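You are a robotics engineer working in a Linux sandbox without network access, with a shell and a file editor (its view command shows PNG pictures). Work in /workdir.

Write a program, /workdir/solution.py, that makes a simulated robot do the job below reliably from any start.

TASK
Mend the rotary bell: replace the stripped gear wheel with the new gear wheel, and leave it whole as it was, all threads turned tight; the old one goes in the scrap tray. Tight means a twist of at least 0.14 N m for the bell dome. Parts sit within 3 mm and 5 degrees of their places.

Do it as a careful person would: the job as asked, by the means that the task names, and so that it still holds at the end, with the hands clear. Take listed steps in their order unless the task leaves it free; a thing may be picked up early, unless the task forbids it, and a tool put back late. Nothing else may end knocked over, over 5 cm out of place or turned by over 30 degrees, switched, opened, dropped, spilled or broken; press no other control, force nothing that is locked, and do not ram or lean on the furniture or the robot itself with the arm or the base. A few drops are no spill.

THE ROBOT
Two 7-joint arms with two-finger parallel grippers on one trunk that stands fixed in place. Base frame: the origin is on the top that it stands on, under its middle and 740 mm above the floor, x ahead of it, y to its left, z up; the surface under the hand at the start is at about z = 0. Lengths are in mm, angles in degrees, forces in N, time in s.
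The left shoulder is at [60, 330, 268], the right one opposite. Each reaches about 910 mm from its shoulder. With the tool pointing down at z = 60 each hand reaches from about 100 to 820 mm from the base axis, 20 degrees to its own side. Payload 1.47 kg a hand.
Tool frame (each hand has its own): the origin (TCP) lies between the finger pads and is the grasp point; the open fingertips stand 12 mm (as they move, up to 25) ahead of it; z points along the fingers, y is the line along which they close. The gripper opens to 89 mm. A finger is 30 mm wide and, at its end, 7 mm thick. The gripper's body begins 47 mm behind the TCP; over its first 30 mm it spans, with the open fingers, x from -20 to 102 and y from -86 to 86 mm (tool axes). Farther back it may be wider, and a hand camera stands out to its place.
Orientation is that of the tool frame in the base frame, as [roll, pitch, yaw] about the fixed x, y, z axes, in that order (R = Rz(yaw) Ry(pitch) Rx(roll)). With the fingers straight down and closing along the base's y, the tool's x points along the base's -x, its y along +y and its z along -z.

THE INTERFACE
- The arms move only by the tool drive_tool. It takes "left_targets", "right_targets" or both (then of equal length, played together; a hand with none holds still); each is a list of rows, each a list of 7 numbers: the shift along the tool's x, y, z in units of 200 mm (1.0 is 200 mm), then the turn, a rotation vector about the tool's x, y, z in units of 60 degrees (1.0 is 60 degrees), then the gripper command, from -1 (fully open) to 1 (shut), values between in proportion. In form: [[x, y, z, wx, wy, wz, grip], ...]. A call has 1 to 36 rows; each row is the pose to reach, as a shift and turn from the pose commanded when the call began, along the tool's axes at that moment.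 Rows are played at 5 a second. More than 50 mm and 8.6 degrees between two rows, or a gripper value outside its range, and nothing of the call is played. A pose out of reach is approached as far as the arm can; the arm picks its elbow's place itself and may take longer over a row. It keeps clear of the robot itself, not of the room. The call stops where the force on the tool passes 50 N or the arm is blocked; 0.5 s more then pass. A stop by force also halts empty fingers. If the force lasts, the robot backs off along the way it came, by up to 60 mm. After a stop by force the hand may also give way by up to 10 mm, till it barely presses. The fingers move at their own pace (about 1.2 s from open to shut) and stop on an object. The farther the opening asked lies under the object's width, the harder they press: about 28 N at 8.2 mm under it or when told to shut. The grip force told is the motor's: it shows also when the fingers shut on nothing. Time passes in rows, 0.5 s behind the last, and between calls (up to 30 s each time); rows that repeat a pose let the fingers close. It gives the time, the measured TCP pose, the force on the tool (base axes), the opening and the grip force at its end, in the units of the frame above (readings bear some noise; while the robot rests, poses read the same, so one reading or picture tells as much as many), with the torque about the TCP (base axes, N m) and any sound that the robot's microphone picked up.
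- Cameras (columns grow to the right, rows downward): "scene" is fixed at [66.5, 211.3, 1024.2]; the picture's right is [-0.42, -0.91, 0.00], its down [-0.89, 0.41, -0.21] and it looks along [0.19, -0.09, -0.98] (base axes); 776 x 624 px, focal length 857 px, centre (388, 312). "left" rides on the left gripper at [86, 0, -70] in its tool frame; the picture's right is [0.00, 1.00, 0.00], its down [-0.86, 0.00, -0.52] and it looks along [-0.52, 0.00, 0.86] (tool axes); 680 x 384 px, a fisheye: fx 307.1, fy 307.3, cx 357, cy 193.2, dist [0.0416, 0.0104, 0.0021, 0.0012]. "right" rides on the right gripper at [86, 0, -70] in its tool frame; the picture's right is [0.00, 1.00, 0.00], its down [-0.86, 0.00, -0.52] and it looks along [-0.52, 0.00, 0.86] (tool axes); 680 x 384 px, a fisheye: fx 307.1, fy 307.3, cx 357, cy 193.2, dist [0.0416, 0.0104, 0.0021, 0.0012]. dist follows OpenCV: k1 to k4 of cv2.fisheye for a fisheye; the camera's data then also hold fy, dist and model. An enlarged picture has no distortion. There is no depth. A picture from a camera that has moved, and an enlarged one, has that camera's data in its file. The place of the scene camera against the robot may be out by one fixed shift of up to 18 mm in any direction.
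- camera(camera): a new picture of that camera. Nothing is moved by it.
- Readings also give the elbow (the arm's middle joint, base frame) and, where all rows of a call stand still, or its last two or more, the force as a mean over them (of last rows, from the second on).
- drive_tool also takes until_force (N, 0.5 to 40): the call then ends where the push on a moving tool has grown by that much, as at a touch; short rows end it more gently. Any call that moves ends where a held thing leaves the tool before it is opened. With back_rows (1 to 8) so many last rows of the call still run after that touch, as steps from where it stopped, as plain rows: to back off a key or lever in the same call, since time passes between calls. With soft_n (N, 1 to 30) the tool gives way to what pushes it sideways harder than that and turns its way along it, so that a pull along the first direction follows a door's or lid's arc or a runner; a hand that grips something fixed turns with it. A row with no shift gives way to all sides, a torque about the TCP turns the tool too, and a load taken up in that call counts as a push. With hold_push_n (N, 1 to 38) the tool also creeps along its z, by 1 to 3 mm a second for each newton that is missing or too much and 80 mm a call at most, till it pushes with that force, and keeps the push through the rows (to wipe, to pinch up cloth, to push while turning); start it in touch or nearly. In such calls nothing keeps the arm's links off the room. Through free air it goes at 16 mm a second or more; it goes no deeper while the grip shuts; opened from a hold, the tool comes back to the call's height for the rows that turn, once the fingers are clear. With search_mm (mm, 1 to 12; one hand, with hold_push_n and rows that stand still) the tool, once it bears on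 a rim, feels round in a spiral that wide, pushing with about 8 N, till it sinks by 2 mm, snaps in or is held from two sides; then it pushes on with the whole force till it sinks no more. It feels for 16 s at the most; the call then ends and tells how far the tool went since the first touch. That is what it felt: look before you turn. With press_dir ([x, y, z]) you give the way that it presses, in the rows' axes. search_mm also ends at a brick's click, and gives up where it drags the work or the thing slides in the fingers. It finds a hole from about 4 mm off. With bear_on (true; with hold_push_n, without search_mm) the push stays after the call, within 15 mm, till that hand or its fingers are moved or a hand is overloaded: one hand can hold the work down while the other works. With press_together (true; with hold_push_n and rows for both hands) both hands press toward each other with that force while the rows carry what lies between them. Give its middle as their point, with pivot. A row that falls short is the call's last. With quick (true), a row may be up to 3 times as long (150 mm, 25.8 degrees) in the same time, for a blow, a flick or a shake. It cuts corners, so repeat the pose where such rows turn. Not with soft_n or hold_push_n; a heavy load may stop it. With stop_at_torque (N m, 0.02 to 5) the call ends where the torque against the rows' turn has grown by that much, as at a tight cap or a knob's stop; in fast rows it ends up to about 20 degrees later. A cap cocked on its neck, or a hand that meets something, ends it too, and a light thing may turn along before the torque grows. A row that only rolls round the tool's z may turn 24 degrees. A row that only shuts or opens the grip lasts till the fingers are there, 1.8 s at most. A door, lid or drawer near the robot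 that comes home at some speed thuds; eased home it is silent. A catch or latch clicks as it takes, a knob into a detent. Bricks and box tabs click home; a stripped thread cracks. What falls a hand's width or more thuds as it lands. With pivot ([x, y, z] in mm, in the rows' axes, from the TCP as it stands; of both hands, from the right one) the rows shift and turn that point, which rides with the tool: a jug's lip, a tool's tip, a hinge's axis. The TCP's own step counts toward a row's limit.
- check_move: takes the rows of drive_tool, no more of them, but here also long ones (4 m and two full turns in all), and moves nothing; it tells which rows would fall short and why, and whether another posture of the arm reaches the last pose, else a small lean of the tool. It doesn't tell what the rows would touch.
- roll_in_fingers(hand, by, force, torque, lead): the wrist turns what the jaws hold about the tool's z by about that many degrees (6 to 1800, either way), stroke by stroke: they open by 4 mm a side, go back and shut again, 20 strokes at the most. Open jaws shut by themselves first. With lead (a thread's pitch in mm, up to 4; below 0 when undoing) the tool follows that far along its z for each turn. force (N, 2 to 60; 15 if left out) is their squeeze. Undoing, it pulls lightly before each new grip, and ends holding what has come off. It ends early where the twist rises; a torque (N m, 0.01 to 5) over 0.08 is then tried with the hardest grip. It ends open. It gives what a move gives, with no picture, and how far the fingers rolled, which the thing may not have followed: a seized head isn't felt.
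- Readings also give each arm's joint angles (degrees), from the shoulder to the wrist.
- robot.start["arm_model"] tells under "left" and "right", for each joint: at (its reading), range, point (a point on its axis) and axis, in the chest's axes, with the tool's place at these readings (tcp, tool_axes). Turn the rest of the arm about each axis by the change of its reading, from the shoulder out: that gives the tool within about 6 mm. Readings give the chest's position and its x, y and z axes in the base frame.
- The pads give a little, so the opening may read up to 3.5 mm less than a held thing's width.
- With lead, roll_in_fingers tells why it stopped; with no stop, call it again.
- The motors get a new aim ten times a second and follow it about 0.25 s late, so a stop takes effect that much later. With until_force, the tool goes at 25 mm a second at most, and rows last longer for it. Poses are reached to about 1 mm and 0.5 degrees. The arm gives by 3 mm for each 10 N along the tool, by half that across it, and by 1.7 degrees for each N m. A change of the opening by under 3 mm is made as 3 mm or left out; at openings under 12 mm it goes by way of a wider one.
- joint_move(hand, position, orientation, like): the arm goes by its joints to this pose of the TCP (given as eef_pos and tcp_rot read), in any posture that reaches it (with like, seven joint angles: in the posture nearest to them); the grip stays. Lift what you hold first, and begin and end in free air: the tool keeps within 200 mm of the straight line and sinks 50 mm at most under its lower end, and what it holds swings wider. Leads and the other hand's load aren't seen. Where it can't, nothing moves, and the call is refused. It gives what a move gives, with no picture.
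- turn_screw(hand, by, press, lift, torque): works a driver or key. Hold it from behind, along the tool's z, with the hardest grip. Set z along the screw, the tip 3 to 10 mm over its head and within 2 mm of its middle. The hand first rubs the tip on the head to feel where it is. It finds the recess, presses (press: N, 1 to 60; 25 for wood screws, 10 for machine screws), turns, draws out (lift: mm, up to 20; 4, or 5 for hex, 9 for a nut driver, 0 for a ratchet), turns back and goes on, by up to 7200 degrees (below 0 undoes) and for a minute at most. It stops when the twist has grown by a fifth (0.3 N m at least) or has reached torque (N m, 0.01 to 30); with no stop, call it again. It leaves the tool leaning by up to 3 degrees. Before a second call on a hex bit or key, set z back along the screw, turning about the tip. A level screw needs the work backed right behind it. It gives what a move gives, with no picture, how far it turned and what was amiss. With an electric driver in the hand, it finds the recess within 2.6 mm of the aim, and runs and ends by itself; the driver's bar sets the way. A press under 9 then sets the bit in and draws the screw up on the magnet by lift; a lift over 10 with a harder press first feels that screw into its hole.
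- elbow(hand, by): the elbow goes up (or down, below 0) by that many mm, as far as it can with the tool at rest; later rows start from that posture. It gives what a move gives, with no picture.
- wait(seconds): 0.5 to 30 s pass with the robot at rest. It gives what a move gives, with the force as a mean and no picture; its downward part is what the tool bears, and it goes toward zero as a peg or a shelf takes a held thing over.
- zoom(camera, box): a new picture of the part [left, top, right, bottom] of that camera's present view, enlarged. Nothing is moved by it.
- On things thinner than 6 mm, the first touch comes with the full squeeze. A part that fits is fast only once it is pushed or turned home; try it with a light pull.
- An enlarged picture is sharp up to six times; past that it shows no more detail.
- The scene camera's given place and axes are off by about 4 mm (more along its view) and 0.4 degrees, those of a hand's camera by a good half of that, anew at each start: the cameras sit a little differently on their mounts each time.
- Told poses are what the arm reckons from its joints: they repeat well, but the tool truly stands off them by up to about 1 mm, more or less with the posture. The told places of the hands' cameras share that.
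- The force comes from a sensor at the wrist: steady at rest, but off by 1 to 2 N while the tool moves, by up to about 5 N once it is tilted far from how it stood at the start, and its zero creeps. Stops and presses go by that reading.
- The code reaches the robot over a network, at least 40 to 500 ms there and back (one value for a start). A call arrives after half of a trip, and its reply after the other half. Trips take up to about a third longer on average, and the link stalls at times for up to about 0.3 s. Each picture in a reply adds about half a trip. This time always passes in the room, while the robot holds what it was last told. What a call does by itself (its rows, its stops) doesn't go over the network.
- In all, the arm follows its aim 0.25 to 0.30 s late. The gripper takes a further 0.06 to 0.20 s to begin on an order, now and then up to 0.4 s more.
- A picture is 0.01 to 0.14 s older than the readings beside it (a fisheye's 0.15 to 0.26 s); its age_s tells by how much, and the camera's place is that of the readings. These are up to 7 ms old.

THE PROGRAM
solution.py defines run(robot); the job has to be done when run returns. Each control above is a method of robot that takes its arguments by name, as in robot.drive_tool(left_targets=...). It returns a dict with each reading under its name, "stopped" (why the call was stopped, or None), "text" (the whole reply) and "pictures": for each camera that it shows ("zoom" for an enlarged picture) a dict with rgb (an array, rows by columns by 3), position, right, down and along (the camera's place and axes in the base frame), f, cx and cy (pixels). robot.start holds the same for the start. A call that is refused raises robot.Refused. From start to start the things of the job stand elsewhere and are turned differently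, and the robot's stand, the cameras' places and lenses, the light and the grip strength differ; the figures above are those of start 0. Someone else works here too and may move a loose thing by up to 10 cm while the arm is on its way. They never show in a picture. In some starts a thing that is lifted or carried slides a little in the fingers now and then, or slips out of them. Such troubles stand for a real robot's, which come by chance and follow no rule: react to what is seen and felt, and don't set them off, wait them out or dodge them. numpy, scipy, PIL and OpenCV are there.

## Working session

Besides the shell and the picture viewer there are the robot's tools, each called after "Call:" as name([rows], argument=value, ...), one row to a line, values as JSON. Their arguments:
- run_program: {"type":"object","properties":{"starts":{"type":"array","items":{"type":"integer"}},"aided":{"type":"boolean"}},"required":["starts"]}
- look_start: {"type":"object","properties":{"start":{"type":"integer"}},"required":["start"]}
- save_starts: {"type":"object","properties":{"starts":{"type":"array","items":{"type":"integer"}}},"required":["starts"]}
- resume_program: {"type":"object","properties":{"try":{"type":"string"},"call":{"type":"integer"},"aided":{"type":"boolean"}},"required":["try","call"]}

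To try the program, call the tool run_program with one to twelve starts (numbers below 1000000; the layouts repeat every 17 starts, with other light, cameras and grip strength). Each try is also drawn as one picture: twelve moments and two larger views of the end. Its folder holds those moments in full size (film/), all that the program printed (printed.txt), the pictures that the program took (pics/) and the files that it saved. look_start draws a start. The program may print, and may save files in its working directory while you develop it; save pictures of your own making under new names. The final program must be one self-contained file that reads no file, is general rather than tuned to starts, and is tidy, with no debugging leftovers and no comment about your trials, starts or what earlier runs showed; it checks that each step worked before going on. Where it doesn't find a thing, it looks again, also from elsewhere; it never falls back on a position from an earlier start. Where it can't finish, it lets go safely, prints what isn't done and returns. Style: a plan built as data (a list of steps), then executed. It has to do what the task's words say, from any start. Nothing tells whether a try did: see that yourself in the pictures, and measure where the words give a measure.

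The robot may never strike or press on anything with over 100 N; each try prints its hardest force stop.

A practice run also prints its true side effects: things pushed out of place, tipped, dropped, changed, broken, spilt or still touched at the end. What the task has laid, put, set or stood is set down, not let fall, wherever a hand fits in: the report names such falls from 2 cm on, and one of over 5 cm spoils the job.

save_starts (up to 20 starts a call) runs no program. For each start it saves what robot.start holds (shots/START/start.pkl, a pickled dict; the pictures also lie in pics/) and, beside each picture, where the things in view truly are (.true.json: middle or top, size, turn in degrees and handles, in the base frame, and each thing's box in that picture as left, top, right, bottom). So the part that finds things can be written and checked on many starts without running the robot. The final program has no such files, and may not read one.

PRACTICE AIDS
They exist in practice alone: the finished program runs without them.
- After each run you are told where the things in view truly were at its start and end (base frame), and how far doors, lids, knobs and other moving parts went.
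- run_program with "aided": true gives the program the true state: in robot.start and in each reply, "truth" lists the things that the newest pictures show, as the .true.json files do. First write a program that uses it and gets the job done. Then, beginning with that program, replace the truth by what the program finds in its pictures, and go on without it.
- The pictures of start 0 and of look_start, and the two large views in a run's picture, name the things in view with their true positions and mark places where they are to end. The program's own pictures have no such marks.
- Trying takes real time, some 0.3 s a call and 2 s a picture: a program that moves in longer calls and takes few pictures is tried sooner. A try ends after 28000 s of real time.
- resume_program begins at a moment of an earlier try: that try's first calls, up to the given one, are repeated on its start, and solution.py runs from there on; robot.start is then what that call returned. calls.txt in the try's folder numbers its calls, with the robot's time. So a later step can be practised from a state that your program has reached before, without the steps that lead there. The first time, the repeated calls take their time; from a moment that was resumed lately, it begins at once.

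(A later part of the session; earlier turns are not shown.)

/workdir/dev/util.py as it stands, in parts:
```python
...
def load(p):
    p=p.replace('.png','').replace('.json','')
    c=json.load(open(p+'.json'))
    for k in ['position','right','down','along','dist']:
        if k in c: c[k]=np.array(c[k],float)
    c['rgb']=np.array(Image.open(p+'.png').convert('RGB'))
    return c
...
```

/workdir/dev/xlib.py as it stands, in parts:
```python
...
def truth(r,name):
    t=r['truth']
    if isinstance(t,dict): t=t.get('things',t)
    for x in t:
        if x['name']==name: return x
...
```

View /tmp/m.png

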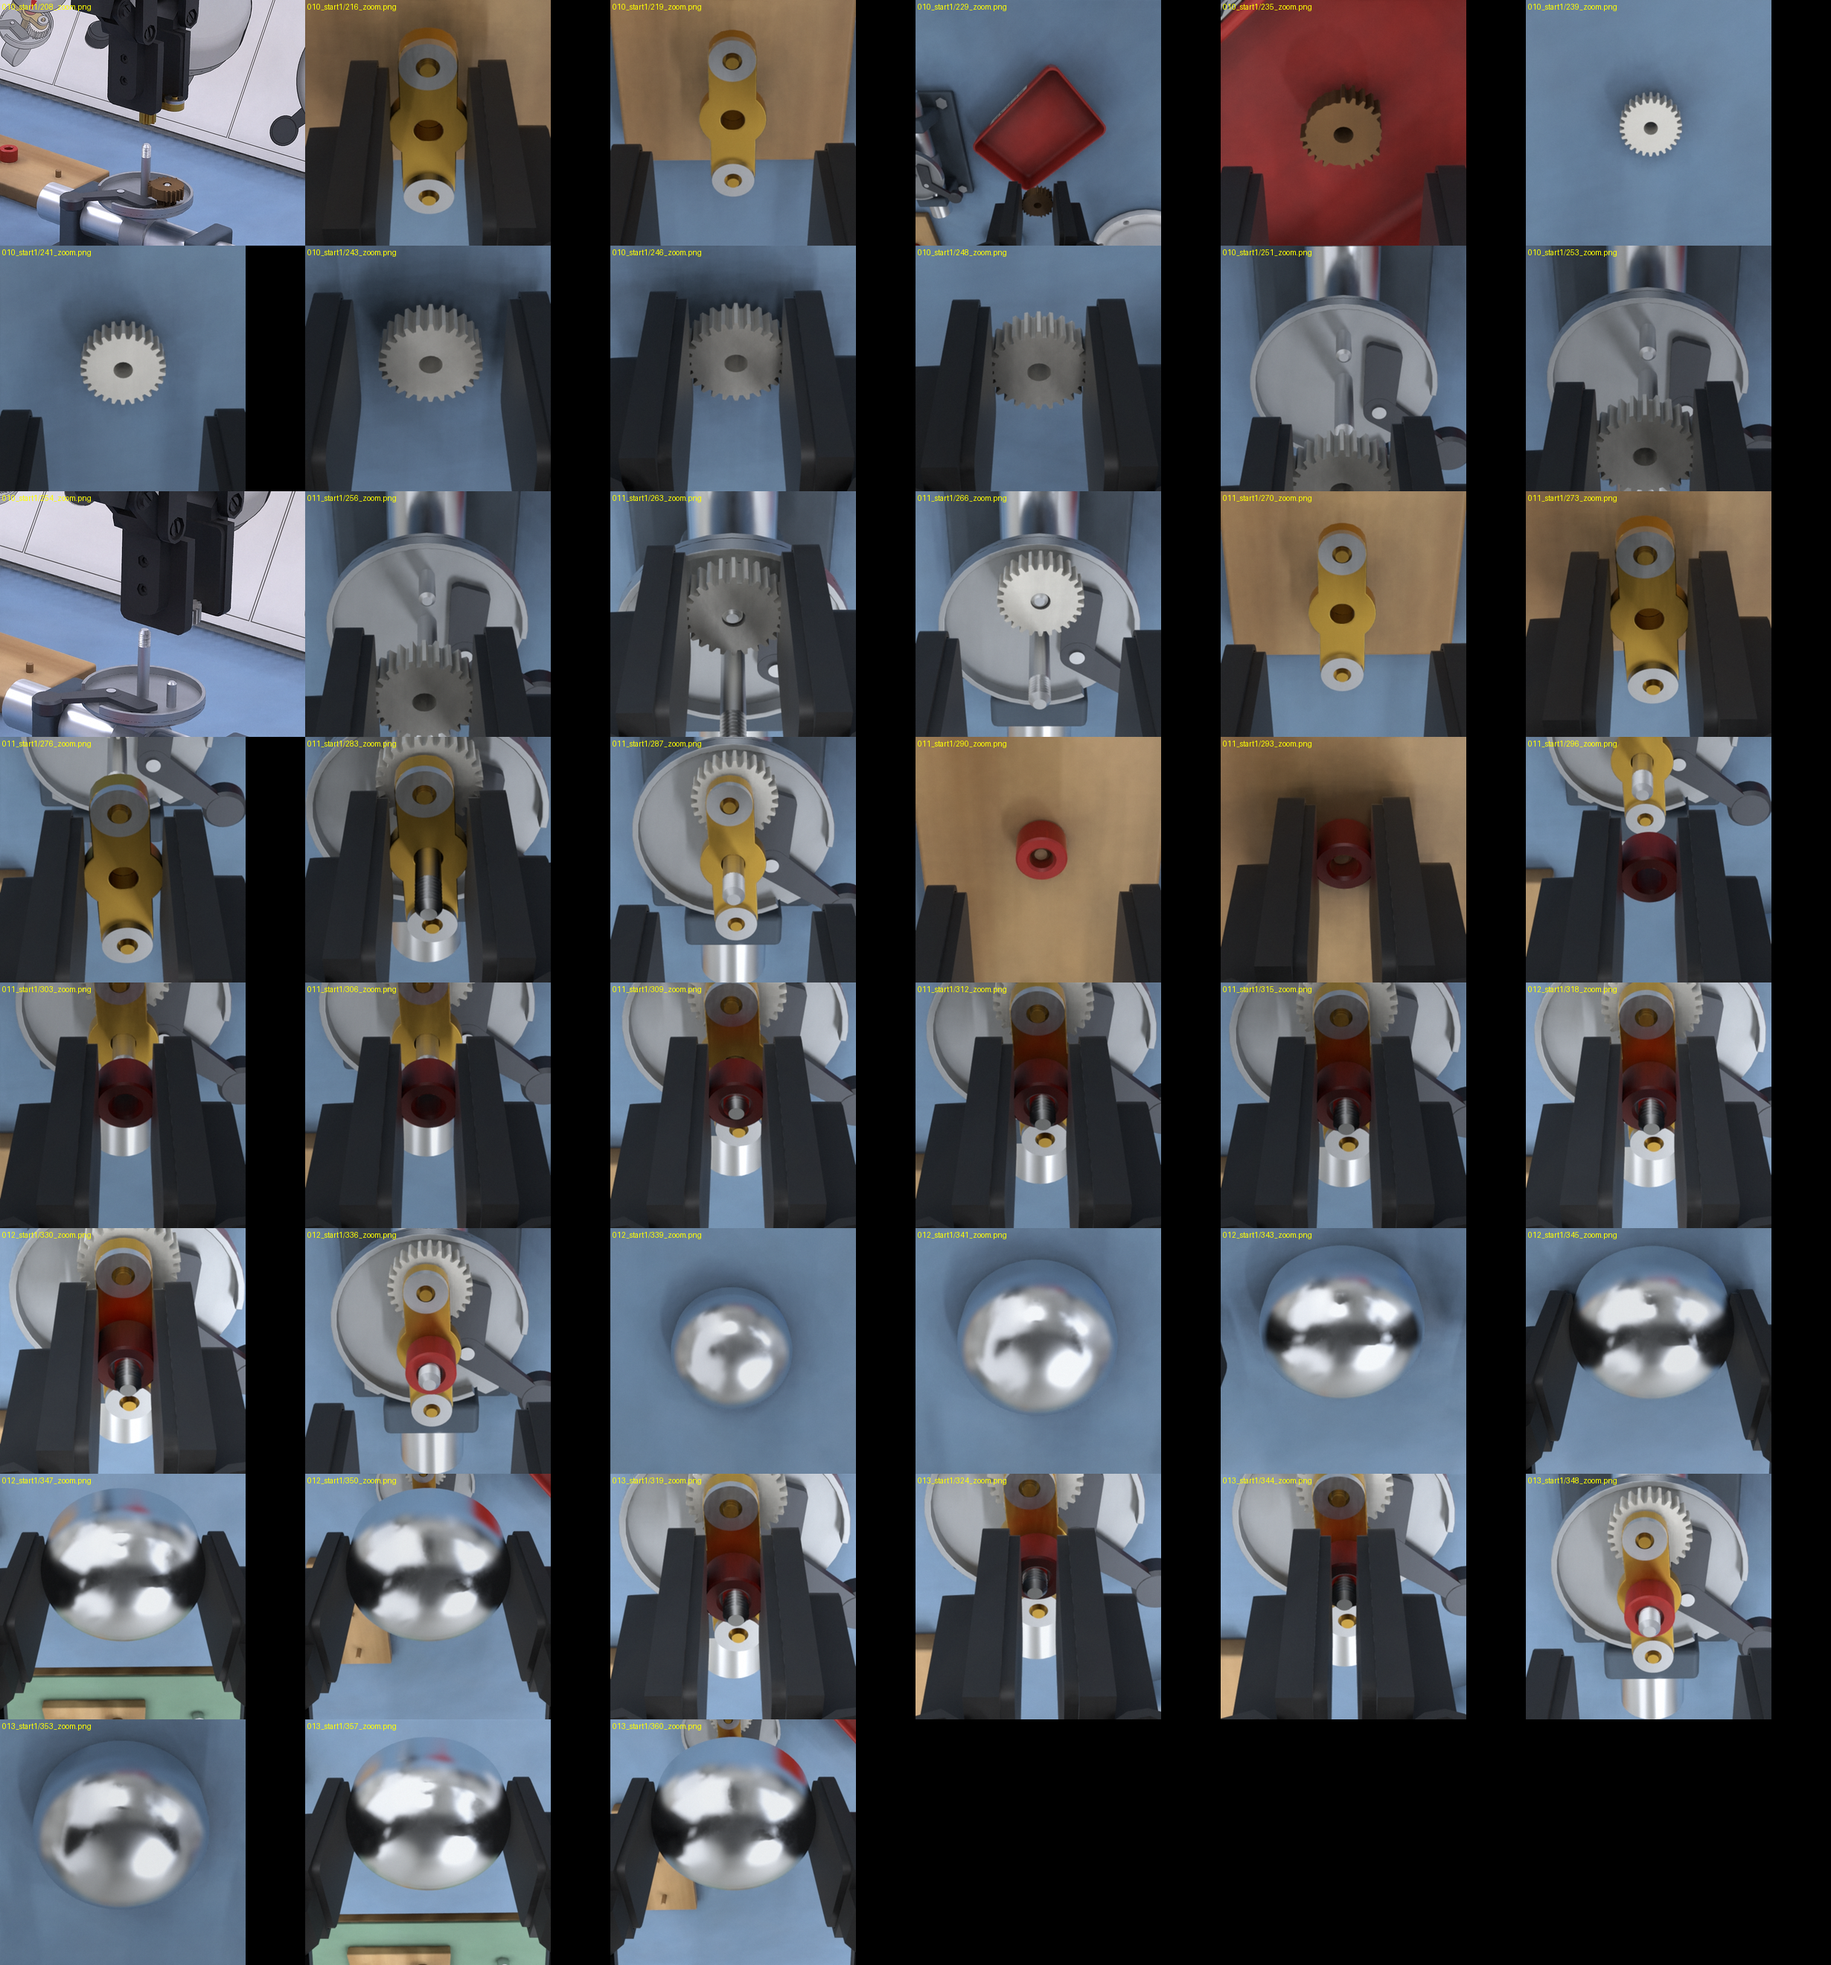

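```bash
cd /workdir; grep -v "^ *|" runs/008_start1/printed.txt | sed -n 18,48p | cut -c1-260; echo; cat dev/e11.py | tail -50; echo; tail -40 dev/e13.py; python3 - <<E
import json,glob
for f in sorted(glob.glob('runs/01[89]*/truth.json')):
    t=json.load(open(f)); print(f,[(k,v.get('centre',v.get('top')),v.get('yaw')) for k,v in t.items() if k in('bell dome','new gear wheel','scrap tray','bell parts board')])
E
```

```text
grip 6 t=288.0 pos=[289.9, 300.4, 199.8] rot=[-179.9, 0.0, -90.1] F=[-0.1, 0.2, -0.3] T=[-0.03, -0.02, 0.0] op=5.5 gf=0.0 j=[12.2, -50.5, -4.3, 161.1, -3.5, 69.3, -79.4]
zoom [300, 193, 414, 307] (680, 680, 3) 1741.4 339.9 1.0 [ 0.0018  0.5171 -0.8559]
grip 26 t=290.0 pos=[289.9, 300.4, 199.7] rot=[-179.9, 0.0, -90.1] F=[0.0, 0.2, -0.3] T=[-0.02, -0.01, 0.0] op=25.7 gf=0.0 j=[12.2, -50.5, -4.3, 161.1, -3.5, 69.3, -79.4]
go [318.  169.4 130. ] t=291.7 pos=[318.4, 169.5, 129.1] rot=[-180.0, 0.1, -90.1] F=[-0.1, 0.4, -0.5] T=[-0.06, -0.02, 0.0] op=25.7 gf=0.0 j=[22.5, -24.6, 9.8, 158.0, 5.6, 46.5, -62.6]
go [318.  169.4  97.8] t=293.9 pos=[318.3, 169.6, 97.2] rot=[-180.0, 0.0, -90.1] F=[-0.2, 0.2, -0.3] T=[-0.04, -0.03, 0.01] op=25.7 gf=0.1 j=[22.4, -19.6, 10.2, 160.4, 5.5, 39.0, -62.3]
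zoom [300, 199, 414, 313] (680, 680, 3) 1727.6 339.9 -32.6 [ 0.0015  0.5166 -0.8562]
grip 4 t=295.8 pos=[318.3, 169.6, 97.3] rot=[-179.9, 0.0, -90.1] F=[0.0, 0.4, 0.1] T=[-0.02, -0.04, 0.0] op=12.0 gf=22.0 j=[22.4, -19.7, 10.2, 160.4, 5.4, 39.0, -62.3]
wait t=297.0 pos=[318.3, 169.6, 97.3] rot=[-179.9, 0.0, -90.1] F=[0.1, 0.4, 0.2] T=[-0.03, -0.05, -0.01] op=12.0 gf=21.6 j=[22.4, -19.7, 10.2, 160.5, 5.4, 39.0, -62.3]
zoom [300, 199, 414, 313] (680, 680, 3) 1727.6 339.9 -32.6 [ 0.002   0.5168 -0.856 ]
go [318.  169.4 125. ] t=300.1 pos=[318.7, 169.8, 124.6] rot=[-179.9, -0.1, -90.1] F=[0.0, 0.1, -0.2] T=[-0.03, 0.0, -0.01] op=12.0 gf=22.0 j=[22.6, -24.1, 9.6, 158.4, 5.5, 45.4, -62.6]
zoom [300, 199, 414, 313] (680, 680, 3) 1727.6 339.9 -32.6 [ 0.0023  0.5165 -0.8563]
   TRUTH [('new gear wheel', [408.0, 33.0, 6.0], -35.0, 0), ('bell striker', [318.0, 170.0, 64.0], -90.0, 0), ('retaining collar', [318.0, 170.0, 103.0], -90.0, 0), ('bell dome', [257.0, 328.0, 14.0], 53.0, 0), ('stripped gear wheel', [318.0, 156.0, 61.0], -90
go [388. 331. 125.] t=302.7 pos=[389.1, 331.6, 125.3] rot=[-179.9, 0.0, -90.1] F=[-0.1, 0.4, -0.1] T=[-0.06, -0.03, 0.0] op=12.0 gf=21.9 j=[8.9, -18.5, -9.4, 153.9, -4.3, 44.4, -87.1]
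go [388. 331.  60.] t=303.8 pos=[388.6, 331.5, 60.3] rot=[-180.0, 0.0, -90.1] F=[-0.5, 0.2, -0.4] T=[-0.04, -0.07, 0.01] op=12.0 gf=21.7 j=[9.7, -7.4, -10.4, 157.4, -2.7, 29.9, -88.5]
zoom [300, 195, 414, 309] (680, 680, 3) 1737.5 339.9 -10.2 [ 0.0017  0.5172 -0.8559]
go [388. 331.  40.] t=306.9 pos=[389.4, 331.5, 40.5] rot=[-179.9, 0.0, -90.1] F=[-0.1, 0.2, 0.3] T=[-0.06, -0.03, 0.0] op=12.0 gf=21.5 j=[10.0, -3.2, -10.5, 157.7, -1.3, 25.3, -89.4]
wait t=308.1 pos=[389.3, 331.6, 40.5] rot=[-179.9, 0.0, -90.1] F=[-0.2, 0.2, 0.1] T=[-0.06, -0.01, 0.01] op=12.0 gf=21.9 j=[10.0, -3.2, -10.5, 157.7, -1.3, 25.3, -89.4]
zoom [300, 199, 414, 313] (680, 680, 3) 1727.6 339.9 -32.6 [ 0.0018  0.5172 -0.8559]
grip 26 t=309.8 pos=[389.3, 331.6, 40.4] rot=[-179.9, 0.0, -90.1] F=[-0.1, 0.3, 0.0] T=[-0.05, -0.03, 0.0] op=25.9 gf=0.0 j=[10.0, -3.2, -10.5, 157.7, -1.3, 25.3, -89.4]
go [388. 331.  65.] t=310.9 pos=[389.6, 331.5, 65.8] rot=[-179.9, 0.0, -90.1] F=[-0.1, 0.2, 0.1] T=[-0.03, -0.02, -0.01] op=25.9 gf=0.1 j=[9.6, -8.5, -10.3, 157.2, -2.9, 31.1, -88.3]
zoom [303, 169, 417, 283] (680, 680, 3) 1767.7 321.3 142.8 [ 0.0017  0.5172 -0.8559]
   TRUTH [('new gear wheel', [408.0, 33.0, 6.0], -35.0, 0), ('bell striker', [318.0, 170.0, 64.0], -90.0, 0), ('retaining collar', [388.0, 330.0, 14.0], -105.0, 0), ('bell dome', [257.0, 328.0, 14.0], 53.0, 0), ('stripped gear wheel', [318.0, 156.0, 61.0], -90
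go [388. 331. 130.] t=312.7 pos=[388.5, 331.3, 130.4] rot=[-179.8, 0.0, -90.1] F=[-0.1, 0.1, 0.2] T=[-0.01, -0.02, 0.0] op=25.9 gf=0.0 j=[9.0, -19.4, -9.4, 153.7, -4.4, 45.3, -86.9]
grip 28 t=314.3 pos=[388.6, 331.1, 130.3] rot=[-179.9, 0.0, -90.1] F=[-0.1, 0.3, -0.1] T=[-0.05, -0.02, 0.0] op=29.3 gf=0.0 j=[9.1, -19.3, -9.5, 153.6, -4.3, 45.4, -86.9]
go [318.  169.4 130. ] t=316.2 pos=[318.0, 169.8, 129.7] rot=[-179.8, 0.1, -90.1] F=[-0.2, 0.3, -0.4] T=[-0.03, -0.04, 0.0] op=29.3 gf=0.0 j=[23.3, -24.8, 9.0, 158.1, 5.0, 46.5, -62.0]
zoom [300, 147, 414, 261] (680, 680, 3) 1786.4 339.9 274.4 [ 0.0036  0.5197 -0.8544]
go [318.  169.4  92.2] t=318.9 pos=[318.9, 170.1, 91.4] rot=[-179.8, 0.2, -90.1] F=[-0.2, 0.2, -0.1] T=[-0.03, -0.04, 0.0] op=29.3 gf=0.0 j=[23.0, -18.5, 9.6, 160.7, 4.6, 37.6, -61.6]
zoom [302, 199, 416, 313] (680, 680, 3) 1727.6 327.9 -32.6 [ 0.0036  0.5197 -0.8544]
grip 6 t=320.8 pos=[318.8, 170.1, 91.5] rot=[-179.8, 0.2, -90.1] F=[-0.5, 0.1, 0.0] T=[-0.04, -0.03, 0.0] op=16.1 gf=23.8 j=[23.0, -18.5, 9.6, 160.7, 4.6, 37.6, -61.7]
wait t=322.1 pos=[318.8, 170.1, 91.5] rot=[-179.8, 0.2, -90.1] F=[-0.5, 0.2, 0.0] T=[-0.03, -0.03, 0.01] op=16.1 gf=23.7 j=[23.0, -18.5, 9.6, 160.7, 4.6, 37.6, -61.7]
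zoom [302, 199, 416, 313] (680, 680, 3) 1727.6 327.9 -32.6 [ 0.0036  0.5196 -0.8544]

def run(robot):
    L=Arm2(robot,'left')
    B=np.array([318.1,169.4,0.]); Y=down(90)
    L.go(L.cp+[-0.7,0.3,7],step=2); L.sync()
    L.grip(20); L.go(B+[0,0,108],Y,step=3); L.grip(7); zoom_at(L,tool_pt(L,[0,0,22]),57); show(robot,('retaining collar',))
    for k in range(9):
        L.go(L.cp-[0,0,2],step=0.6); show(robot,('retaining collar',))
        if 'click' in L.r['text'] or L.r['left_wrist_force'][2]>36: break
    zoom_at(L,tool_pt(L,[0,0,22]),57)
    L.go(B+[0,0,108],step=3); L.grip(30);L.go(B+[0,0,135],Y); zoom_at(L,B+[0,0,72],57); show(robot); L.grip(75)
    D=np.array([257,328,0.])
    L.go(D+[0,0,135]); 
    L.go(D+[0,0,60]); zoom_at(L,D+[0,0,14],80)
    L.go(D+[0,0,23.5],step=10,until_force=5)
    L.grip(48); print(L.p-D)
    L.go(D+[0,0,135],step=15); zoom_at(L,tool_pt(L,[0,0,10]),100); show(robot)
    L.go(B+[0,0,135]); zoom_at(L,tool_pt(L,[0,0,10]),100); show(robot)

def run(robot):
    L=Arm2(robot,'left')
    B=np.array([318.1,169.4,0.]); Y=down(90)
    L.go(B+[0,0,115],down(180)); L.go(B+[0,0,115],down(270))
    L.go(B+[0,-0.5,98]); show(robot,('bell dome',)); zoom_at(L,tool_pt(L,[0,0,10]),100)
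    L.go(B+[0,-0.5,80],step=1.5,until_force=3); show(robot,('bell dome',))
    L.go(L.cp-[0,0,1.0])
    for k in range(2):
        L.go(L.cp-[0,0,0.27],down(270-120*(k+1)),astep=15,stop_at_torque=0.1); show(robot,('bell dome',))
    z=L.cp.copy()
    L.go(z+[0,0,3],step=0.5,hold=2); show(robot,('bell dome',))
    L.go(z+[0,0,1],step=0.5,hold=2)
    for k in range(3):
        L.r=robot.roll_in_fingers(hand='left',by=1800,force=30,lead=0.8,torque=0.2); print(short(L.r,'left')); extra(L.r); show(robot,('bell dome',))
        if L.r['stopped']: break
    print(L.r['text'], L.r.keys())
runs/018_start3/truth.json [('new gear wheel', [103.0, -21.0, 6.0], 50.0), ('bell dome', [268.0, 70.0, 74.0], -90.0), ('bell parts board', [338.0, 240.0, 10.0], -90.0), ('scrap tray', [328.0, -100.0, 13.0], -90.0)]
runs/019_start17/truth.json [('new gear wheel', [189.0, 12.0, 6.0], -35.0), ('bell dome', [318.0, 120.0, 74.0], -90.0), ('bell parts board', [388.0, 290.0, 10.0], -90.0), ('scrap tray', [278.0, -78.0, 13.0], 83.0)]
runs/019_start19/truth.json [('new gear wheel', [184.0, 115.0, 6.0], -156.0), ('bell dome', [318.0, 170.0, 74.0], -90.0), ('bell parts board', [388.0, 340.0, 10.0], -90.0), ('scrap tray', [205.0, 33.0, 13.0], 166.0)]
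runs/019_start21/truth.json [('new gear wheel', [224.0, 12.0, 6.0], -27.0), ('bell dome', [318.0, 20.0, 74.0], -90.0), ('bell parts board', [388.0, 190.0, 10.0], -90.0), ('scrap tray', [393.0, -22.0, 13.0], -85.0)]
runs/019_start22/truth.json [('new gear wheel', [340.0, -18.0, 6.0], 114.0), ('bell dome', [268.0, 70.0, 74.0], -90.0), ('bell parts board', [338.0, 240.0, 10.0], -90.0), ('scrap tray', [213.0, -90.0, 13.0], 144.0)]
runs/019_start23/truth.json [('new gear wheel', [265.0, -40.0, 6.0], 26.0), ('bell dome', [268.0, 170.0, 74.0], -90.0), ('bell parts board', [338.0, 340.0, 10.0], -90.0), ('scrap tray', [145.0, -14.0, 13.0], -96.0)]
runs/019_start24/truth.json [('new gear wheel', [376.0, -73.0, 6.0], 9.0), ('bell dome', [318.0, 20.0, 74.0], -90.0), ('bell parts board', [388.0, 190.0, 10.0], -90.0), ('scrap tray', [187.0, -157.0, 13.0], 50.0)]
runs/019_start25/truth.json [('new gear wheel', [218.0, 23.0, 6.0], 6.0), ('bell dome', [318.0, 120.0, 74.0], -90.0), ('bell parts board', [388.0, 290.0, 10.0], -90.0), ('scrap tray', [261.0, -98.0, 13.0], -61.0)]
runs/019_start26/truth.json [('new gear wheel', [330.0, -8.0, 6.0], 180.0), ('bell dome', [318.0, 120.0, 74.0], -90.0), ('bell parts board', [388.0, 290.0, 10.0], -90.0), ('scrap tray', [409.0, 97.0, 13.0], 92.0)]
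```

```bash
cd /workdir; grep -v "^ *| *$" runs/013_start1/printed.txt | cut -c1-230 | head -70; echo ......; cut -c1-250 runs/015_start1/printed.txt | head -50
```

```text
go [318.  170.1 106.9] t=456.9 pos=[318.0, 170.4, 100.0] rot=[179.9, 0.0, -89.7] F=[1.1, -0.5, 0.2] T=[-0.02, -0.05, 0.0] op=11.3 gf=22.9 j=[24.1, -20.1, 8.2, 160.3, 4.5, 39.8, -61.3]
grip 20 t=458.3 pos=[317.7, 170.7, 99.6] rot=[179.9, 0.0, -89.7] F=[0.1, 0.0, 0.1] T=[-0.01, 0.0, 0.0] op=20.4 gf=0.0 j=[24.1, -20.1, 8.2, 160.4, 4.5, 39.7, -61.3]
go [318.1 169.4 108. ] t=459.7 pos=[317.5, 169.4, 107.6] rot=[179.9, 0.0, -90.2] F=[-0.1, 0.0, 0.2] T=[-0.01, -0.03, 0.0] op=20.4 gf=0.1 j=[24.4, -21.4, 8.0, 159.8, 4.5, 41.5, -61.7]
grip 7 t=460.8 pos=[317.4, 169.4, 107.5] rot=[179.9, 0.0, -90.2] F=[-0.1, 0.0, 0.2] T=[-0.01, -0.03, 0.0] op=6.7 gf=0.2 j=[24.4, -21.3, 8.1, 159.8, 4.5, 41.5, -61.7]
zoom [300, 199, 414, 313] (680, 680, 3) 1727.6 339.9 -32.6 [ 3.000e-04  5.170e-01 -8.559e-01]
   TRUTH [('retaining collar', [318.0, 170.0, 77.0], -112.0, 0)]
go [318.1 169.4 106. ] t=463.1 pos=[317.8, 169.4, 105.6] rot=[-180.0, 0.0, -90.2] F=[0.2, 0.0, 1.2] T=[-0.03, -0.03, 0.0] op=6.7 gf=0.5 j=[24.4, -21.0, 8.1, 159.9, 4.5, 41.1, -61.6]
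   TRUTH [('retaining collar', [318.0, 170.0, 77.0], -112.0, 0)]
go [318.1 169.4 104. ] t=464.9 pos=[318.1, 169.3, 105.5] rot=[-180.0, 0.0, -90.2] F=[-1.0, 0.7, 5.0] T=[-0.01, 0.0, -0.01] op=6.7 gf=0.1 j=[24.3, -20.9, 8.1, 159.8, 4.5, 41.0, -61.6]
   TRUTH [('retaining collar', [318.0, 170.0, 77.0], -112.0, 1)]
go [318.1 169.4 102. ] t=466.8 pos=[318.5, 169.1, 105.6] rot=[-180.0, -0.1, -90.2] F=[-1.8, 0.3, 8.9] T=[-0.03, 0.03, 0.0] op=6.7 gf=0.2 j=[24.4, -20.9, 8.0, 159.9, 4.5, 40.9, -61.7]
   TRUTH [('retaining collar', [318.0, 170.0, 76.0], -112.0, 1)]
go [318.1 169.4 100. ] t=468.8 pos=[318.7, 168.9, 105.4] rot=[-179.9, -0.1, -90.2] F=[-3.9, 1.7, 14.0] T=[0.02, 0.08, -0.01] op=7.7 gf=1.3 j=[24.3, -20.8, 8.1, 159.8, 4.5, 40.8, -61.7]
   TRUTH [('retaining collar', [318.0, 170.0, 76.0], -112.0, 0)]
go [318.1 169.4  98. ] t=470.7 pos=[318.9, 168.8, 105.2] rot=[180.0, 0.0, -90.2] F=[-6.2, 3.1, 19.2] T=[0.06, 0.15, -0.01] op=7.9 gf=2.3 j=[24.3, -20.7, 8.1, 159.7, 4.4, 40.8, -61.6]
   TRUTH [('retaining collar', [318.0, 170.0, 76.0], -112.0, 0)]
go [318.1 169.4  96. ] t=472.6 pos=[318.4, 168.6, 105.4] rot=[180.0, 0.0, -90.2] F=[-9.2, 4.5, 25.2] T=[0.11, 0.21, 0.0] op=4.8 gf=16.0 j=[24.4, -20.8, 8.1, 159.8, 4.4, 40.9, -61.6]
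   TRUTH [('retaining collar', [318.0, 170.0, 76.0], -113.0, 0)]
go [318.1 169.4  94. ] t=474.5 pos=[318.4, 168.6, 105.4] rot=[180.0, 0.0, -90.2] F=[-11.4, 5.7, 30.1] T=[0.15, 0.26, 0.0] op=4.8 gf=15.5 j=[24.4, -20.7, 8.1, 159.7, 4.5, 40.9, -61.6]
   TRUTH [('retaining collar', [318.0, 170.0, 76.0], -113.0, 0)]
go [318.1 169.4  92. ] t=476.3 pos=[318.4, 168.6, 105.3] rot=[180.0, 0.0, -90.2] F=[-13.5, 7.0, 35.1] T=[0.17, 0.3, 0.0] op=4.8 gf=15.6 j=[24.4, -20.7, 8.1, 159.7, 4.4, 40.9, -61.6]
   TRUTH [('retaining collar', [318.0, 170.0, 76.0], -113.0, 0)]
go [318.1 169.4  90. ] t=478.2 pos=[318.4, 168.7, 105.1] rot=[179.9, 0.0, -90.2] F=[-15.5, 8.2, 40.3] T=[0.22, 0.38, 0.01] op=4.8 gf=15.6 j=[24.4, -20.6, 8.2, 159.7, 4.4, 40.9, -61.5]
   TRUTH [('retaining collar', [318.0, 170.0, 76.0], -113.0, 1)]
zoom [300, 199, 414, 313] (680, 680, 3) 1727.6 339.9 -32.6 [ 5.000e-04  5.183e-01 -8.552e-01]
go [318.1 169.4 108. ] t=480.9 pos=[318.3, 168.5, 104.5] rot=[-179.9, -0.2, -90.2] F=[5.5, -4.5, -8.5] T=[-0.1, -0.18, -0.01] op=4.8 gf=16.0 j=[24.5, -20.8, 8.1, 160.0, 4.5, 40.5, -61.6]
      | heard: snap
grip 30 t=482.6 pos=[318.3, 168.6, 104.5] rot=[-179.8, -0.2, -90.2] F=[0.1, 0.0, 0.1] T=[-0.01, 0.0, 0.0] op=30.0 gf=0.0 j=[24.5, -20.9, 8.0, 160.1, 4.6, 40.4, -61.7]
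go [318.1 169.4 135. ] t=483.6 pos=[316.9, 169.5, 135.0] rot=[180.0, 0.1, -90.2] F=[0.0, 0.0, 0.1] T=[0.0, -0.01, -0.01] op=30.0 gf=0.1 j=[24.6, -25.6, 7.7, 157.7, 4.4, 47.8, -61.6]
zoom [297, 144, 411, 258] (680, 680, 3) 1790.6 358.3 292.3 [ 7.000e-04  5.189e-01 -8.549e-01]
   TRUTH [('new gear wheel', [318.0, 156.0, 61.0], -35.0, 0), ('bell striker', [318.0, 170.0, 64.0], -87.0, 0), ('retaining collar', [318.0, 170.0, 75.0], -113.0, 0), ('bell dome', [257.0, 328.0, 14.0], 53.0, 0), ('stripped gear w
grip 75 t=485.8 pos=[317.0, 169.6, 134.6] rot=[179.9, 0.1, -90.2] F=[0.0, -0.1, 0.0] T=[0.01, -0.01, -0.01] op=74.4 gf=0.1 j=[24.6, -25.4, 7.7, 157.6, 4.4, 47.8, -61.6]
go [257. 328. 135.] t=487.6 pos=[256.2, 327.9, 134.2] rot=[180.0, -0.1, -90.2] F=[0.1, 0.1, -0.1] T=[-0.01, 0.01, 0.0] op=74.4 gf=0.0 j=[8.7, -58.2, -9.6, 174.8, -9.0, 63.3, -82.5]
go [257. 328.  60.] t=488.9 pos=[256.7, 327.7, 60.3] rot=[179.9, 0.1, -90.2] F=[-0.1, 0.1, 0.1] T=[-0.02, -0.03, -0.01] op=74.4 gf=0.0 j=[20.1, -45.1, -32.3, 180.9, -32.7, 44.6, -69.4]
zoom [276, 141, 436, 301] (680, 680, 3) 1233.4 344.2 218.4 [-5.000e-04  5.192e-01 -8.547e-01]
go [257.  328.   23.5] t=491.4 pos=[257.0, 328.6, 23.4] rot=[179.8, 0.2, -90.2] F=[-0.3, 0.0, 0.0] T=[0.0, -0.04, 0.01] op=74.4 gf=0.1 j=[26.3, -31.1, -44.6, 180.9, -45.8, 30.7, -62.5]
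grip 48 t=493.4 pos=[256.9, 328.7, 23.5] rot=[179.8, 0.2, -90.2] F=[-0.3, 0.3, 0.5] T=[0.01, -0.01, -0.01] op=57.1 gf=25.3 j=[26.3, -31.2, -44.6, 180.9, -45.8, 30.8, -62.6]
[-0.1  0.7 23.5]
go [257. 328. 135.] t=495.7 pos=[256.4, 327.9, 135.2] rot=[179.9, 0.1, -90.2] F=[-0.3, 0.0, -0.6] T=[0.0, -0.04, -0.01] op=57.1 gf=25.1 j=[28.6, -63.9, -31.0, 173.2, -29.6, 69.8, -65.2]
zoom [257, 178, 457, 378] (680, 680, 3) 901.7 339.9 48.8 [-1.000e-04  5.191e-01 -8.547e-01]
   TRUTH [('new gear wheel', [318.0, 156.0, 61.0], -35.0, 0), ('bell striker', [318.0, 170.0, 64.0], -87.0, 0), ('retaining collar', [318.0, 170.0, 75.0], -113.0, 0), ('bell dome', [256.0, 327.0, 126.0], 54.0, 0), ('stripped gear 
go [318.1 169.4 135. ] t=498.3 pos=[317.4, 168.9, 133.8] rot=[179.9, 0.1, -90.2] F=[-0.2, -0.1, -0.4] T=[0.01, -0.02, 0.0] op=57.1 gf=24.6 j=[53.8, -26.8, -22.4, 157.3, -13.3, 48.7, -47.7]
zoom [257, 178, 457, 378] (680, 680, 3) 901.7 339.9 48.8 [-2.000e-04  5.190e-01 -8.548e-01]
   TRUTH [('new gear wheel', [318.0, 156.0, 61.0], -35.0, 0), ('bell striker', [318.0, 170.0, 64.0], -87.0, 0), ('retaining collar', [318.0, 170.0, 75.0], -113.0, 0), ('bell dome', [317.0, 169.0, 125.0], 54.0, 0), ('stripped gear 
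......
go [318.1 169.4 115. ] t=501.8 pos=[319.0, 169.9, 115.5] rot=[179.9, 0.0, 0.2] F=[0.1, 0.1, -0.2] T=[-0.02, 0.01, 0.0] op=57.1 gf=25.3 j=[37.6, -22.4, -6.3, 159.1, -3.4, 43.1, 34.4]
go [318.1 169.4 115. ] t=504.9 pos=[318.4, 169.9, 115.3] rot=[179.8, 0.2, 90.2] F=[-0.1, 0.3, -0.3] T=[-0.04, -0.02, 0.01] op=57.1 gf=24.4 j=[22.7, -22.9, 9.6, 159.4, 5.6, 43.0, 117.7]
go [318.1 168.9  98. ] t=505.9 pos=[318.0, 169.0, 97.7] rot=[179.9, 0.2, 90.0] F=[0.1, 0.0, -0.3] T=[-0.01, 0.0, 0.01] op=57.1 gf=25.4 j=[22.5, -19.9, 10.2, 160.5, 5.6, 39.0, 117.8]
   TRUTH [('bell dome', [318.0, 171.0, 89.0], -126.0, 0)]
zoom [257, 178, 457, 378] (680, 680, 3) 901.7 339.9 48.8 [ 0.0025 -0.5204 -0.8539]
go [318.1 168.9  80. ] t=509.3 pos=[318.1, 169.1, 85.7] rot=[179.8, 0.2, 90.0] F=[0.0, 0.3, 0.6] T=[-0.02, 0.01, 0.0] op=57.1 gf=24.7 j=[22.3, -17.6, 10.5, 161.2, 5.5, 35.9, 117.9]
      | stopped in row 10 (left hand): the force on the tool changed by as much as was asked; the commanded pose now lies on the row's line, as far along as the tool got
   TRUTH [('bell dome', [318.0, 170.0, 76.0], -125.0, 0)]
go [318.1 168.9  84.7] t=510.6 pos=[318.1, 169.2, 85.7] rot=[179.8, 0.2, 90.0] F=[-1.1, 0.9, 3.1] T=[-0.01, -0.02, -0.01] op=57.1 gf=24.9 j=[22.3, -17.6, 10.5, 161.2, 5.5, 35.9, 117.9]
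go [318.1 168.9  84.4] t=512.9 pos=[317.8, 169.9, 85.3] rot=[179.8, 0.1, -29.6] F=[-2.2, 3.4, 4.2] T=[-0.04, 0.0, 0.01] op=57.1 gf=24.3 j=[38.5, -17.3, -7.4, 161.1, -3.3, 36.3, 4.5]
   TRUTH [('bell dome', [318.0, 170.0, 76.0], 115.0, 0)]
go [318.1 168.9  84.2] t=515.8 pos=[318.9, 169.9, 85.0] rot=[179.9, 0.0, -149.8] F=[0.9, 3.0, 2.2] T=[0.03, -0.02, 0.04] op=57.1 gf=24.3 j=[57.7, -18.9, -28.3, 160.6, -14.9, 37.2, -107.1]
   TRUTH [('bell dome', [318.0, 170.0, 76.0], -5.0, 0)]
go [318.1 168.9  87.2] t=518.5 pos=[318.9, 169.9, 85.1] rot=[179.9, 0.1, -149.8] F=[4.4, 0.6, -5.8] T=[0.02, -0.07, 0.02] op=57.1 gf=25.0 j=[57.7, -18.9, -28.3, 160.6, -14.9, 37.2, -107.1]
   TRUTH [('bell dome', [318.0, 170.0, 76.0], -5.0, 0)]
go [318.1 168.9  85.2] t=520.8 pos=[318.9, 169.9, 85.1] rot=[179.8, 0.1, -149.9] F=[2.3, 2.3, -0.2] T=[0.05, 0.0, 0.0] op=57.1 gf=24.2 j=[57.7, -18.9, -28.3, 160.6, -14.9, 37.2, -107.2]
t=591.8 pos=[319.0, 169.3, 83.9] rot=[179.5, -0.1, -31.0] F=[0.1, 0.2, 0.6] T=[-0.03, 0.01, -0.01] op=71.3 gf=0.0 j=[39.1, -16.9, -8.3, 161.1, -3.2, 35.6, 2.8]
      | fingers rolled: 826.0
      | strokes: 7
      | stopped: the twist at the wrist rose to the torque asked for
   TRUTH [('bell dome', [318.0, 170.0, 74.0], -120.0, 0)]
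t: 591.8
left_eef_pos: [319.0, 169.3, 83.9]
left_tcp_rot: [179.5, -0.1, -31.0]
left_wrist_force: [0.1, 0.2, 0.6]
left_mean force: [0.17, 0.19, 0.6]
left_ft_torque: [-0.03, 0.01, -0.01]
left_opening: 71.3
left_grasp_force: 0.0
left_joint angles: [39.1, -16.9, -8.3, 161.1, -3.2, 35.6, 2.8]
left_elbow: [37.2, 358.1, 563.1]
right_eef_pos: [300.3, -330.0, 330.1]
right_tcp_rot: [180.0, 0.1, -180.0]
right_wrist_force: [0.0, 0.7, -0.1]
right_mean force: [0.18, 0.71, -0.29]
right_ft_torque: [-0.09, -0.01, -0.01]
right_opening: 88.8
right_grasp_force: 0.2
right_joint angles: [29.1, -50.6, -17.4, 137.7, -13.4, 91.4, -162.5]
right_elbow: [-102.0, -438.0, 493.0]
chest position: [0.1, 0.0, 268.0]
chest axes: [[1.0, 0.0, 0.0], [0.0, 1.0, 0.0], [0.0, 0.0, 1.0]]
fingers rolled: 826.0
strokes: 7
stopped: the twist at the wrist rose to the torque asked for dict_keys(['stopped', 'text', 't', 'left_eef_pos', 'left_tcp_rot', 'left_wrist_force', 'left_mean force', 'left_ft_torque', 'left_opening', 'left_grasp_force', 'left_joint angles', 'left_el
```

```bash
cd /workdir; tail -28 dev/e15.py; grep -v TRUTH runs/017_start1/printed.txt | cut -c1-170 | head -40; tail -22 dev/e14.py; cut -c1-170 runs/016_start1/printed.txt | head -30; cat start0/pics/000_left.json; cat runs/013_start1/pics/353_zoom.json
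```

```text
    L.r=Rr.r
    T={}
    def pic():
        r=robot.camera(camera='left')
        for t in r['truth']: T[t['name']]=t
    L.go([330,330,320],hold=1,verbose=False)
    if psi==360: L.go(None,down(225),astep=20,verbose=False)
    L.go(None,down(90),astep=20,verbose=False)
    for p in ([290,330,320],[290,130,320],[290,-70,320]):
        L.go(p,hold=1); pic()
    r=robot.camera(camera='scene')
    for t in r['truth']: T[t['name']]=t
    json.dump(T,open('truth.json','w'))
    B=np.array(T['bell dome']['centre']); 
    L.go([B[0],B[1],200],verbose=False)
    for y in (90,180,270):
        L.go([B[0],B[1],150],down(y),astep=20,hold=1); zoom_at(L,B,90)
    L.go(None,down(180),astep=20,verbose=False); L.go(None,down(90),astep=20,verbose=False)
    for n in ('bell parts board','scrap tray','new gear wheel'):
        P=np.array(T[n]['centre']); L.go([P[0],P[1],150],hold=1); pic(); zoom_at(L,P,57 if 'gear' in n else 130)
        if n=='bell parts board': continue
        out=[]
        for y in range(0,360,30):
            R=down(y); w=np.array([0,0,-(y-90)/60]); d=L.cR.T@(np.array([P[0],P[1],28])-L.cp)/200
            c=robot.check_move(left_targets=[[0,0,0,*map(float,w),L.g],[*map(float,d),*map(float,w),L.g]])
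            if y==0: print(c)
            out.append((y,c['text'][:60]))
        print(n,P,out)
go [318.3 169.4  83.5] t=593.0 pos=[318.7, 169.1, 83.5] rot=[-180.0, 0.0, -19.9] F=[0.0, 0.2, 0.5] T=[-0.03, 0.0, 0.0] op=71.3 gf=0.1 j=[37.1, -16.7, -5.7, 161.1, -2.9, 3
grip 48 t=594.5 pos=[318.8, 169.5, 83.3] rot=[-180.0, 0.0, -19.8] F=[-0.3, 0.1, 0.8] T=[-0.02, -0.01, 0.01] op=57.1 gf=22.8 j=[37.1, -16.7, -5.8, 161.1, -2.8, 35.5, 14.0]
wait t=595.8 pos=[318.8, 169.5, 83.3] rot=[-180.0, 0.0, -19.8] F=[-0.3, 0.1, 0.7] T=[-0.02, 0.0, 0.04] op=57.1 gf=23.1 j=[37.1, -16.7, -5.8, 161.1, -2.8, 35.5, 14.1]
1 -20.3 [-0.04, -0.01, 0.24] [-0.3, -0.1, 0.6] -120.0
2 -21.6 [-0.06, 0.0, 0.18] [-0.3, 0.1, 0.5] -122.0
3 -22.5 [-0.03, 0.0, 0.23] [-0.3, -0.1, 0.4] -122.0
4 -23.4 [-0.04, 0.03, 0.22] [-0.1, 0.0, 0.3] -123.0
5 -24.5 [-0.01, -0.02, 0.25] [-0.3, -0.2, 0.5] -124.0
6 -25.4 [0.0, -0.01, 0.23] [-0.3, -0.1, 0.4] -125.0
7 -26.0 [-0.01, -0.01, 0.49] [-0.5, -0.5, 0.4] -126.0
8 -27.0 [-0.01, -0.01, 0.59] [0.3, -0.7, 0.3] -126.0
9 -27.7 [0.02, 0.0, 0.61] [-0.1, -0.6, 0.3] -126.0
10 -28.6 [0.01, 0.03, 0.62] [0.0, -0.8, 0.1] -126.0
14 -33.0 [-0.04, 0.0, 0.48] [-0.2, -0.6, 0.7] -126.0
18 -37.2 [-0.02, 0.01, 0.37] [-0.1, 0.0, 0.4] -126.0
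22 -41.4 [-0.01, 0.03, 0.24] [0.1, 0.4, 0.7] -126.0
26 -45.6 [-0.01, -0.01, 0.11] [-0.1, -0.1, 0.4] -126.0
30 -48.8 [-0.05, -0.02, 0.63] [0.3, -2.7, 0.4] -126.0
34 -53.2 [0.0, 0.01, 0.48] [-0.7, 1.3, 0.8] -126.0
38 -57.0 [0.0, -0.02, 0.44] [-0.4, -0.8, 0.3] -126.0
42 -61.1 [-0.02, 0.0, 0.31] [-0.5, 0.2, 0.4] -126.0
46 -65.7 [-0.03, 0.01, 0.11] [0.4, -0.1, 0.3] -126.0
50 -69.1 [0.0, 0.0, 0.5] [-0.3, 0.0, 0.3] -126.0
54 -72.6 [-0.01, -0.01, 0.58] [-0.4, 0.4, 0.2] -126.0
58 -77.0 [0.01, 0.04, 0.42] [-1.7, 1.1, 0.3] -126.0
62 -81.3 [-0.05, 0.02, 0.37] [-0.9, -0.8, 0.7] -126.0
66 -85.3 [-0.06, -0.01, 0.22] [1.3, -1.5, 2.2] -126.0
70 -89.6 [0.01, 0.0, 0.12] [0.8, 0.2, 1.0] -126.0
74 -92.7 [0.03, -0.01, 0.58] [0.2, 2.2, 1.0] -126.0
78 -96.9 [-0.05, -0.03, 0.56] [-1.4, -2.3, 0.1] -126.0
82 -101.0 [0.0, 0.03, 0.45] [-0.2, -0.2, 0.4] -126.0
86 -105.0 [-0.01, 0.0, 0.34] [-0.2, 0.0, 0.5] -126.0
90 -109.6 [-0.01, 0.02, 0.16] [0.0, 0.3, 0.5] -126.0
94 -113.5 [-0.02, 0.01, 0.12] [0.1, 0.3, 0.5] -126.0
98 -116.4 [0.01, 0.07, 0.67] [1.6, 2.8, 0.6] -126.0
102 -120.7 [0.0, 0.01, 0.51] [1.2, -0.5, 0.1] -126.0
106 -125.0 [0.01, 0.0, 0.42] [0.5, -0.2, 0.1] -126.0
110 -129.1 [0.0, 0.0, 0.3] [0.3, 0.1, 0.3] -126.0
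114 -133.6 [-0.03, -0.02, 0.11] [-0.8, -0.5, 0.5] -126.0
118 -136.8 [-0.02, 0.04, 0.52] [0.3, 0.4, 0.4] -126.0
def run(robot):
    L=Arm2(robot,'left')
    B=np.array([318.3,169.4,0.]); y0=160
    L.go(B+[0,0,83.5],down(y0)); 
    pass
    L.grip(48)
    L.wait()
    for a in list(np.arange(1,10,1))+list(range(10,120,4)):
        L.go(None,down(y0-a),hold=2,verbose=False); r=robot.camera(camera='scene')
        print(a,L.r['left_tcp_rot'][2],L.r['left_ft_torque'],L.r['left_wrist_force'],truth(r,'bell dome')['yaw']); extra(L.r)
        if 'heard' in L.r['text']: break
go [318.3 169.4  83.5] t=593.0 pos=[318.7, 169.1, 83.5] rot=[-180.0, 0.0, -19.9] F=[0.0, 0.2, 0.5] T=[-0.03, 0.0, 0.0] op=71.3 gf=0.1 j=[37.1, -16.7, -5.7, 161.1, -2.9, 3
wait t=594.2 pos=[318.9, 169.5, 83.3] rot=[-180.0, 0.0, -19.9] F=[-0.1, 0.1, 0.5] T=[-0.02, -0.01, 0.0] op=71.3 gf=0.1 j=[37.1, -16.7, -5.8, 161.1, -2.9, 35.5, 14.0]
wait t=595.4 pos=[318.8, 169.5, 83.3] rot=[-180.0, 0.0, -19.9] F=[-0.1, 0.1, 0.4] T=[-0.02, -0.02, 0.0] op=71.3 gf=0.0 j=[37.1, -16.7, -5.8, 161.1, -2.9, 35.5, 14.0]
wait t=596.6 pos=[318.9, 169.5, 83.3] rot=[-180.0, 0.0, -19.9] F=[0.0, 0.3, 0.4] T=[-0.04, -0.01, 0.0] op=71.3 gf=0.1 j=[37.1, -16.7, -5.8, 161.1, -2.9, 35.5, 14.0]
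wait t=597.9 pos=[318.9, 169.5, 83.3] rot=[-180.0, 0.0, -19.9] F=[0.0, 0.2, 0.5] T=[-0.03, 0.0, 0.0] op=71.3 gf=0.1 j=[37.1, -16.7, -5.8, 161.1, -2.9, 35.5, 14.0]
grip 48 t=599.4 pos=[318.9, 169.5, 83.4] rot=[-180.0, 0.0, -19.9] F=[-0.1, 0.1, 0.7] T=[-0.03, -0.01, 0.01] op=57.1 gf=22.9 j=[37.1, -16.7, -5.8, 161.1, -2.9, 35.5, 14.0]
wait t=600.6 pos=[318.9, 169.5, 83.4] rot=[-180.0, 0.0, -19.8] F=[-0.1, 0.0, 0.7] T=[-0.02, -0.01, 0.04] op=57.1 gf=23.0 j=[37.1, -16.7, -5.8, 161.1, -2.9, 35.5, 14.0]
wait t=601.8 pos=[318.9, 169.5, 83.4] rot=[-180.0, 0.0, -19.8] F=[-0.2, 0.0, 0.7] T=[-0.02, -0.01, 0.07] op=57.1 gf=23.2 j=[37.1, -16.7, -5.8, 161.1, -2.9, 35.5, 14.1]
wait t=603.0 pos=[318.9, 169.5, 83.4] rot=[-180.0, 0.0, -19.8] F=[-0.2, 0.0, 0.7] T=[-0.02, -0.02, 0.07] op=57.1 gf=22.6 j=[37.1, -16.7, -5.8, 161.1, -2.9, 35.5, 14.1]
Traceback (most recent call last):
  File "solution.py", line 100, in run
    print(a,L.r['left_tcp_rot'][2],L.r['left_ft_torque'],r['left_ft_torque'],L.r['left_wrist_force'],truth(r,'bell dome')['yaw']); extra(L.r)
                                                         ~^^^^^^^^^^^^^^^^^^
KeyError: 'left_ft_torque'
{"position": [327.5, 337.5, 368.3], "right": [-0.0013, 1.0, -0.0013], "down": [0.8554, 0.0018, 0.5179], "along": [0.5179, -0.0004, -0.8554], "f": 307.1, "cx": 357.0, "cy": 193.2, "fy": 307.3, "dist": [0.0416, 0.0104, 0.0021, 0.0012], "model": "fisheye", "age_s": 0.197}{"position": [256.3, 242.3, 129.9], "right": [-1.0, 0.0041, 0.0031], "down": [0.0051, 0.8547, 0.5192], "along": [-0.0005, 0.5192, -0.8547], "f": 1233.4, "cx": 344.2, "cy": 218.4, "age_s": 0.197}
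```

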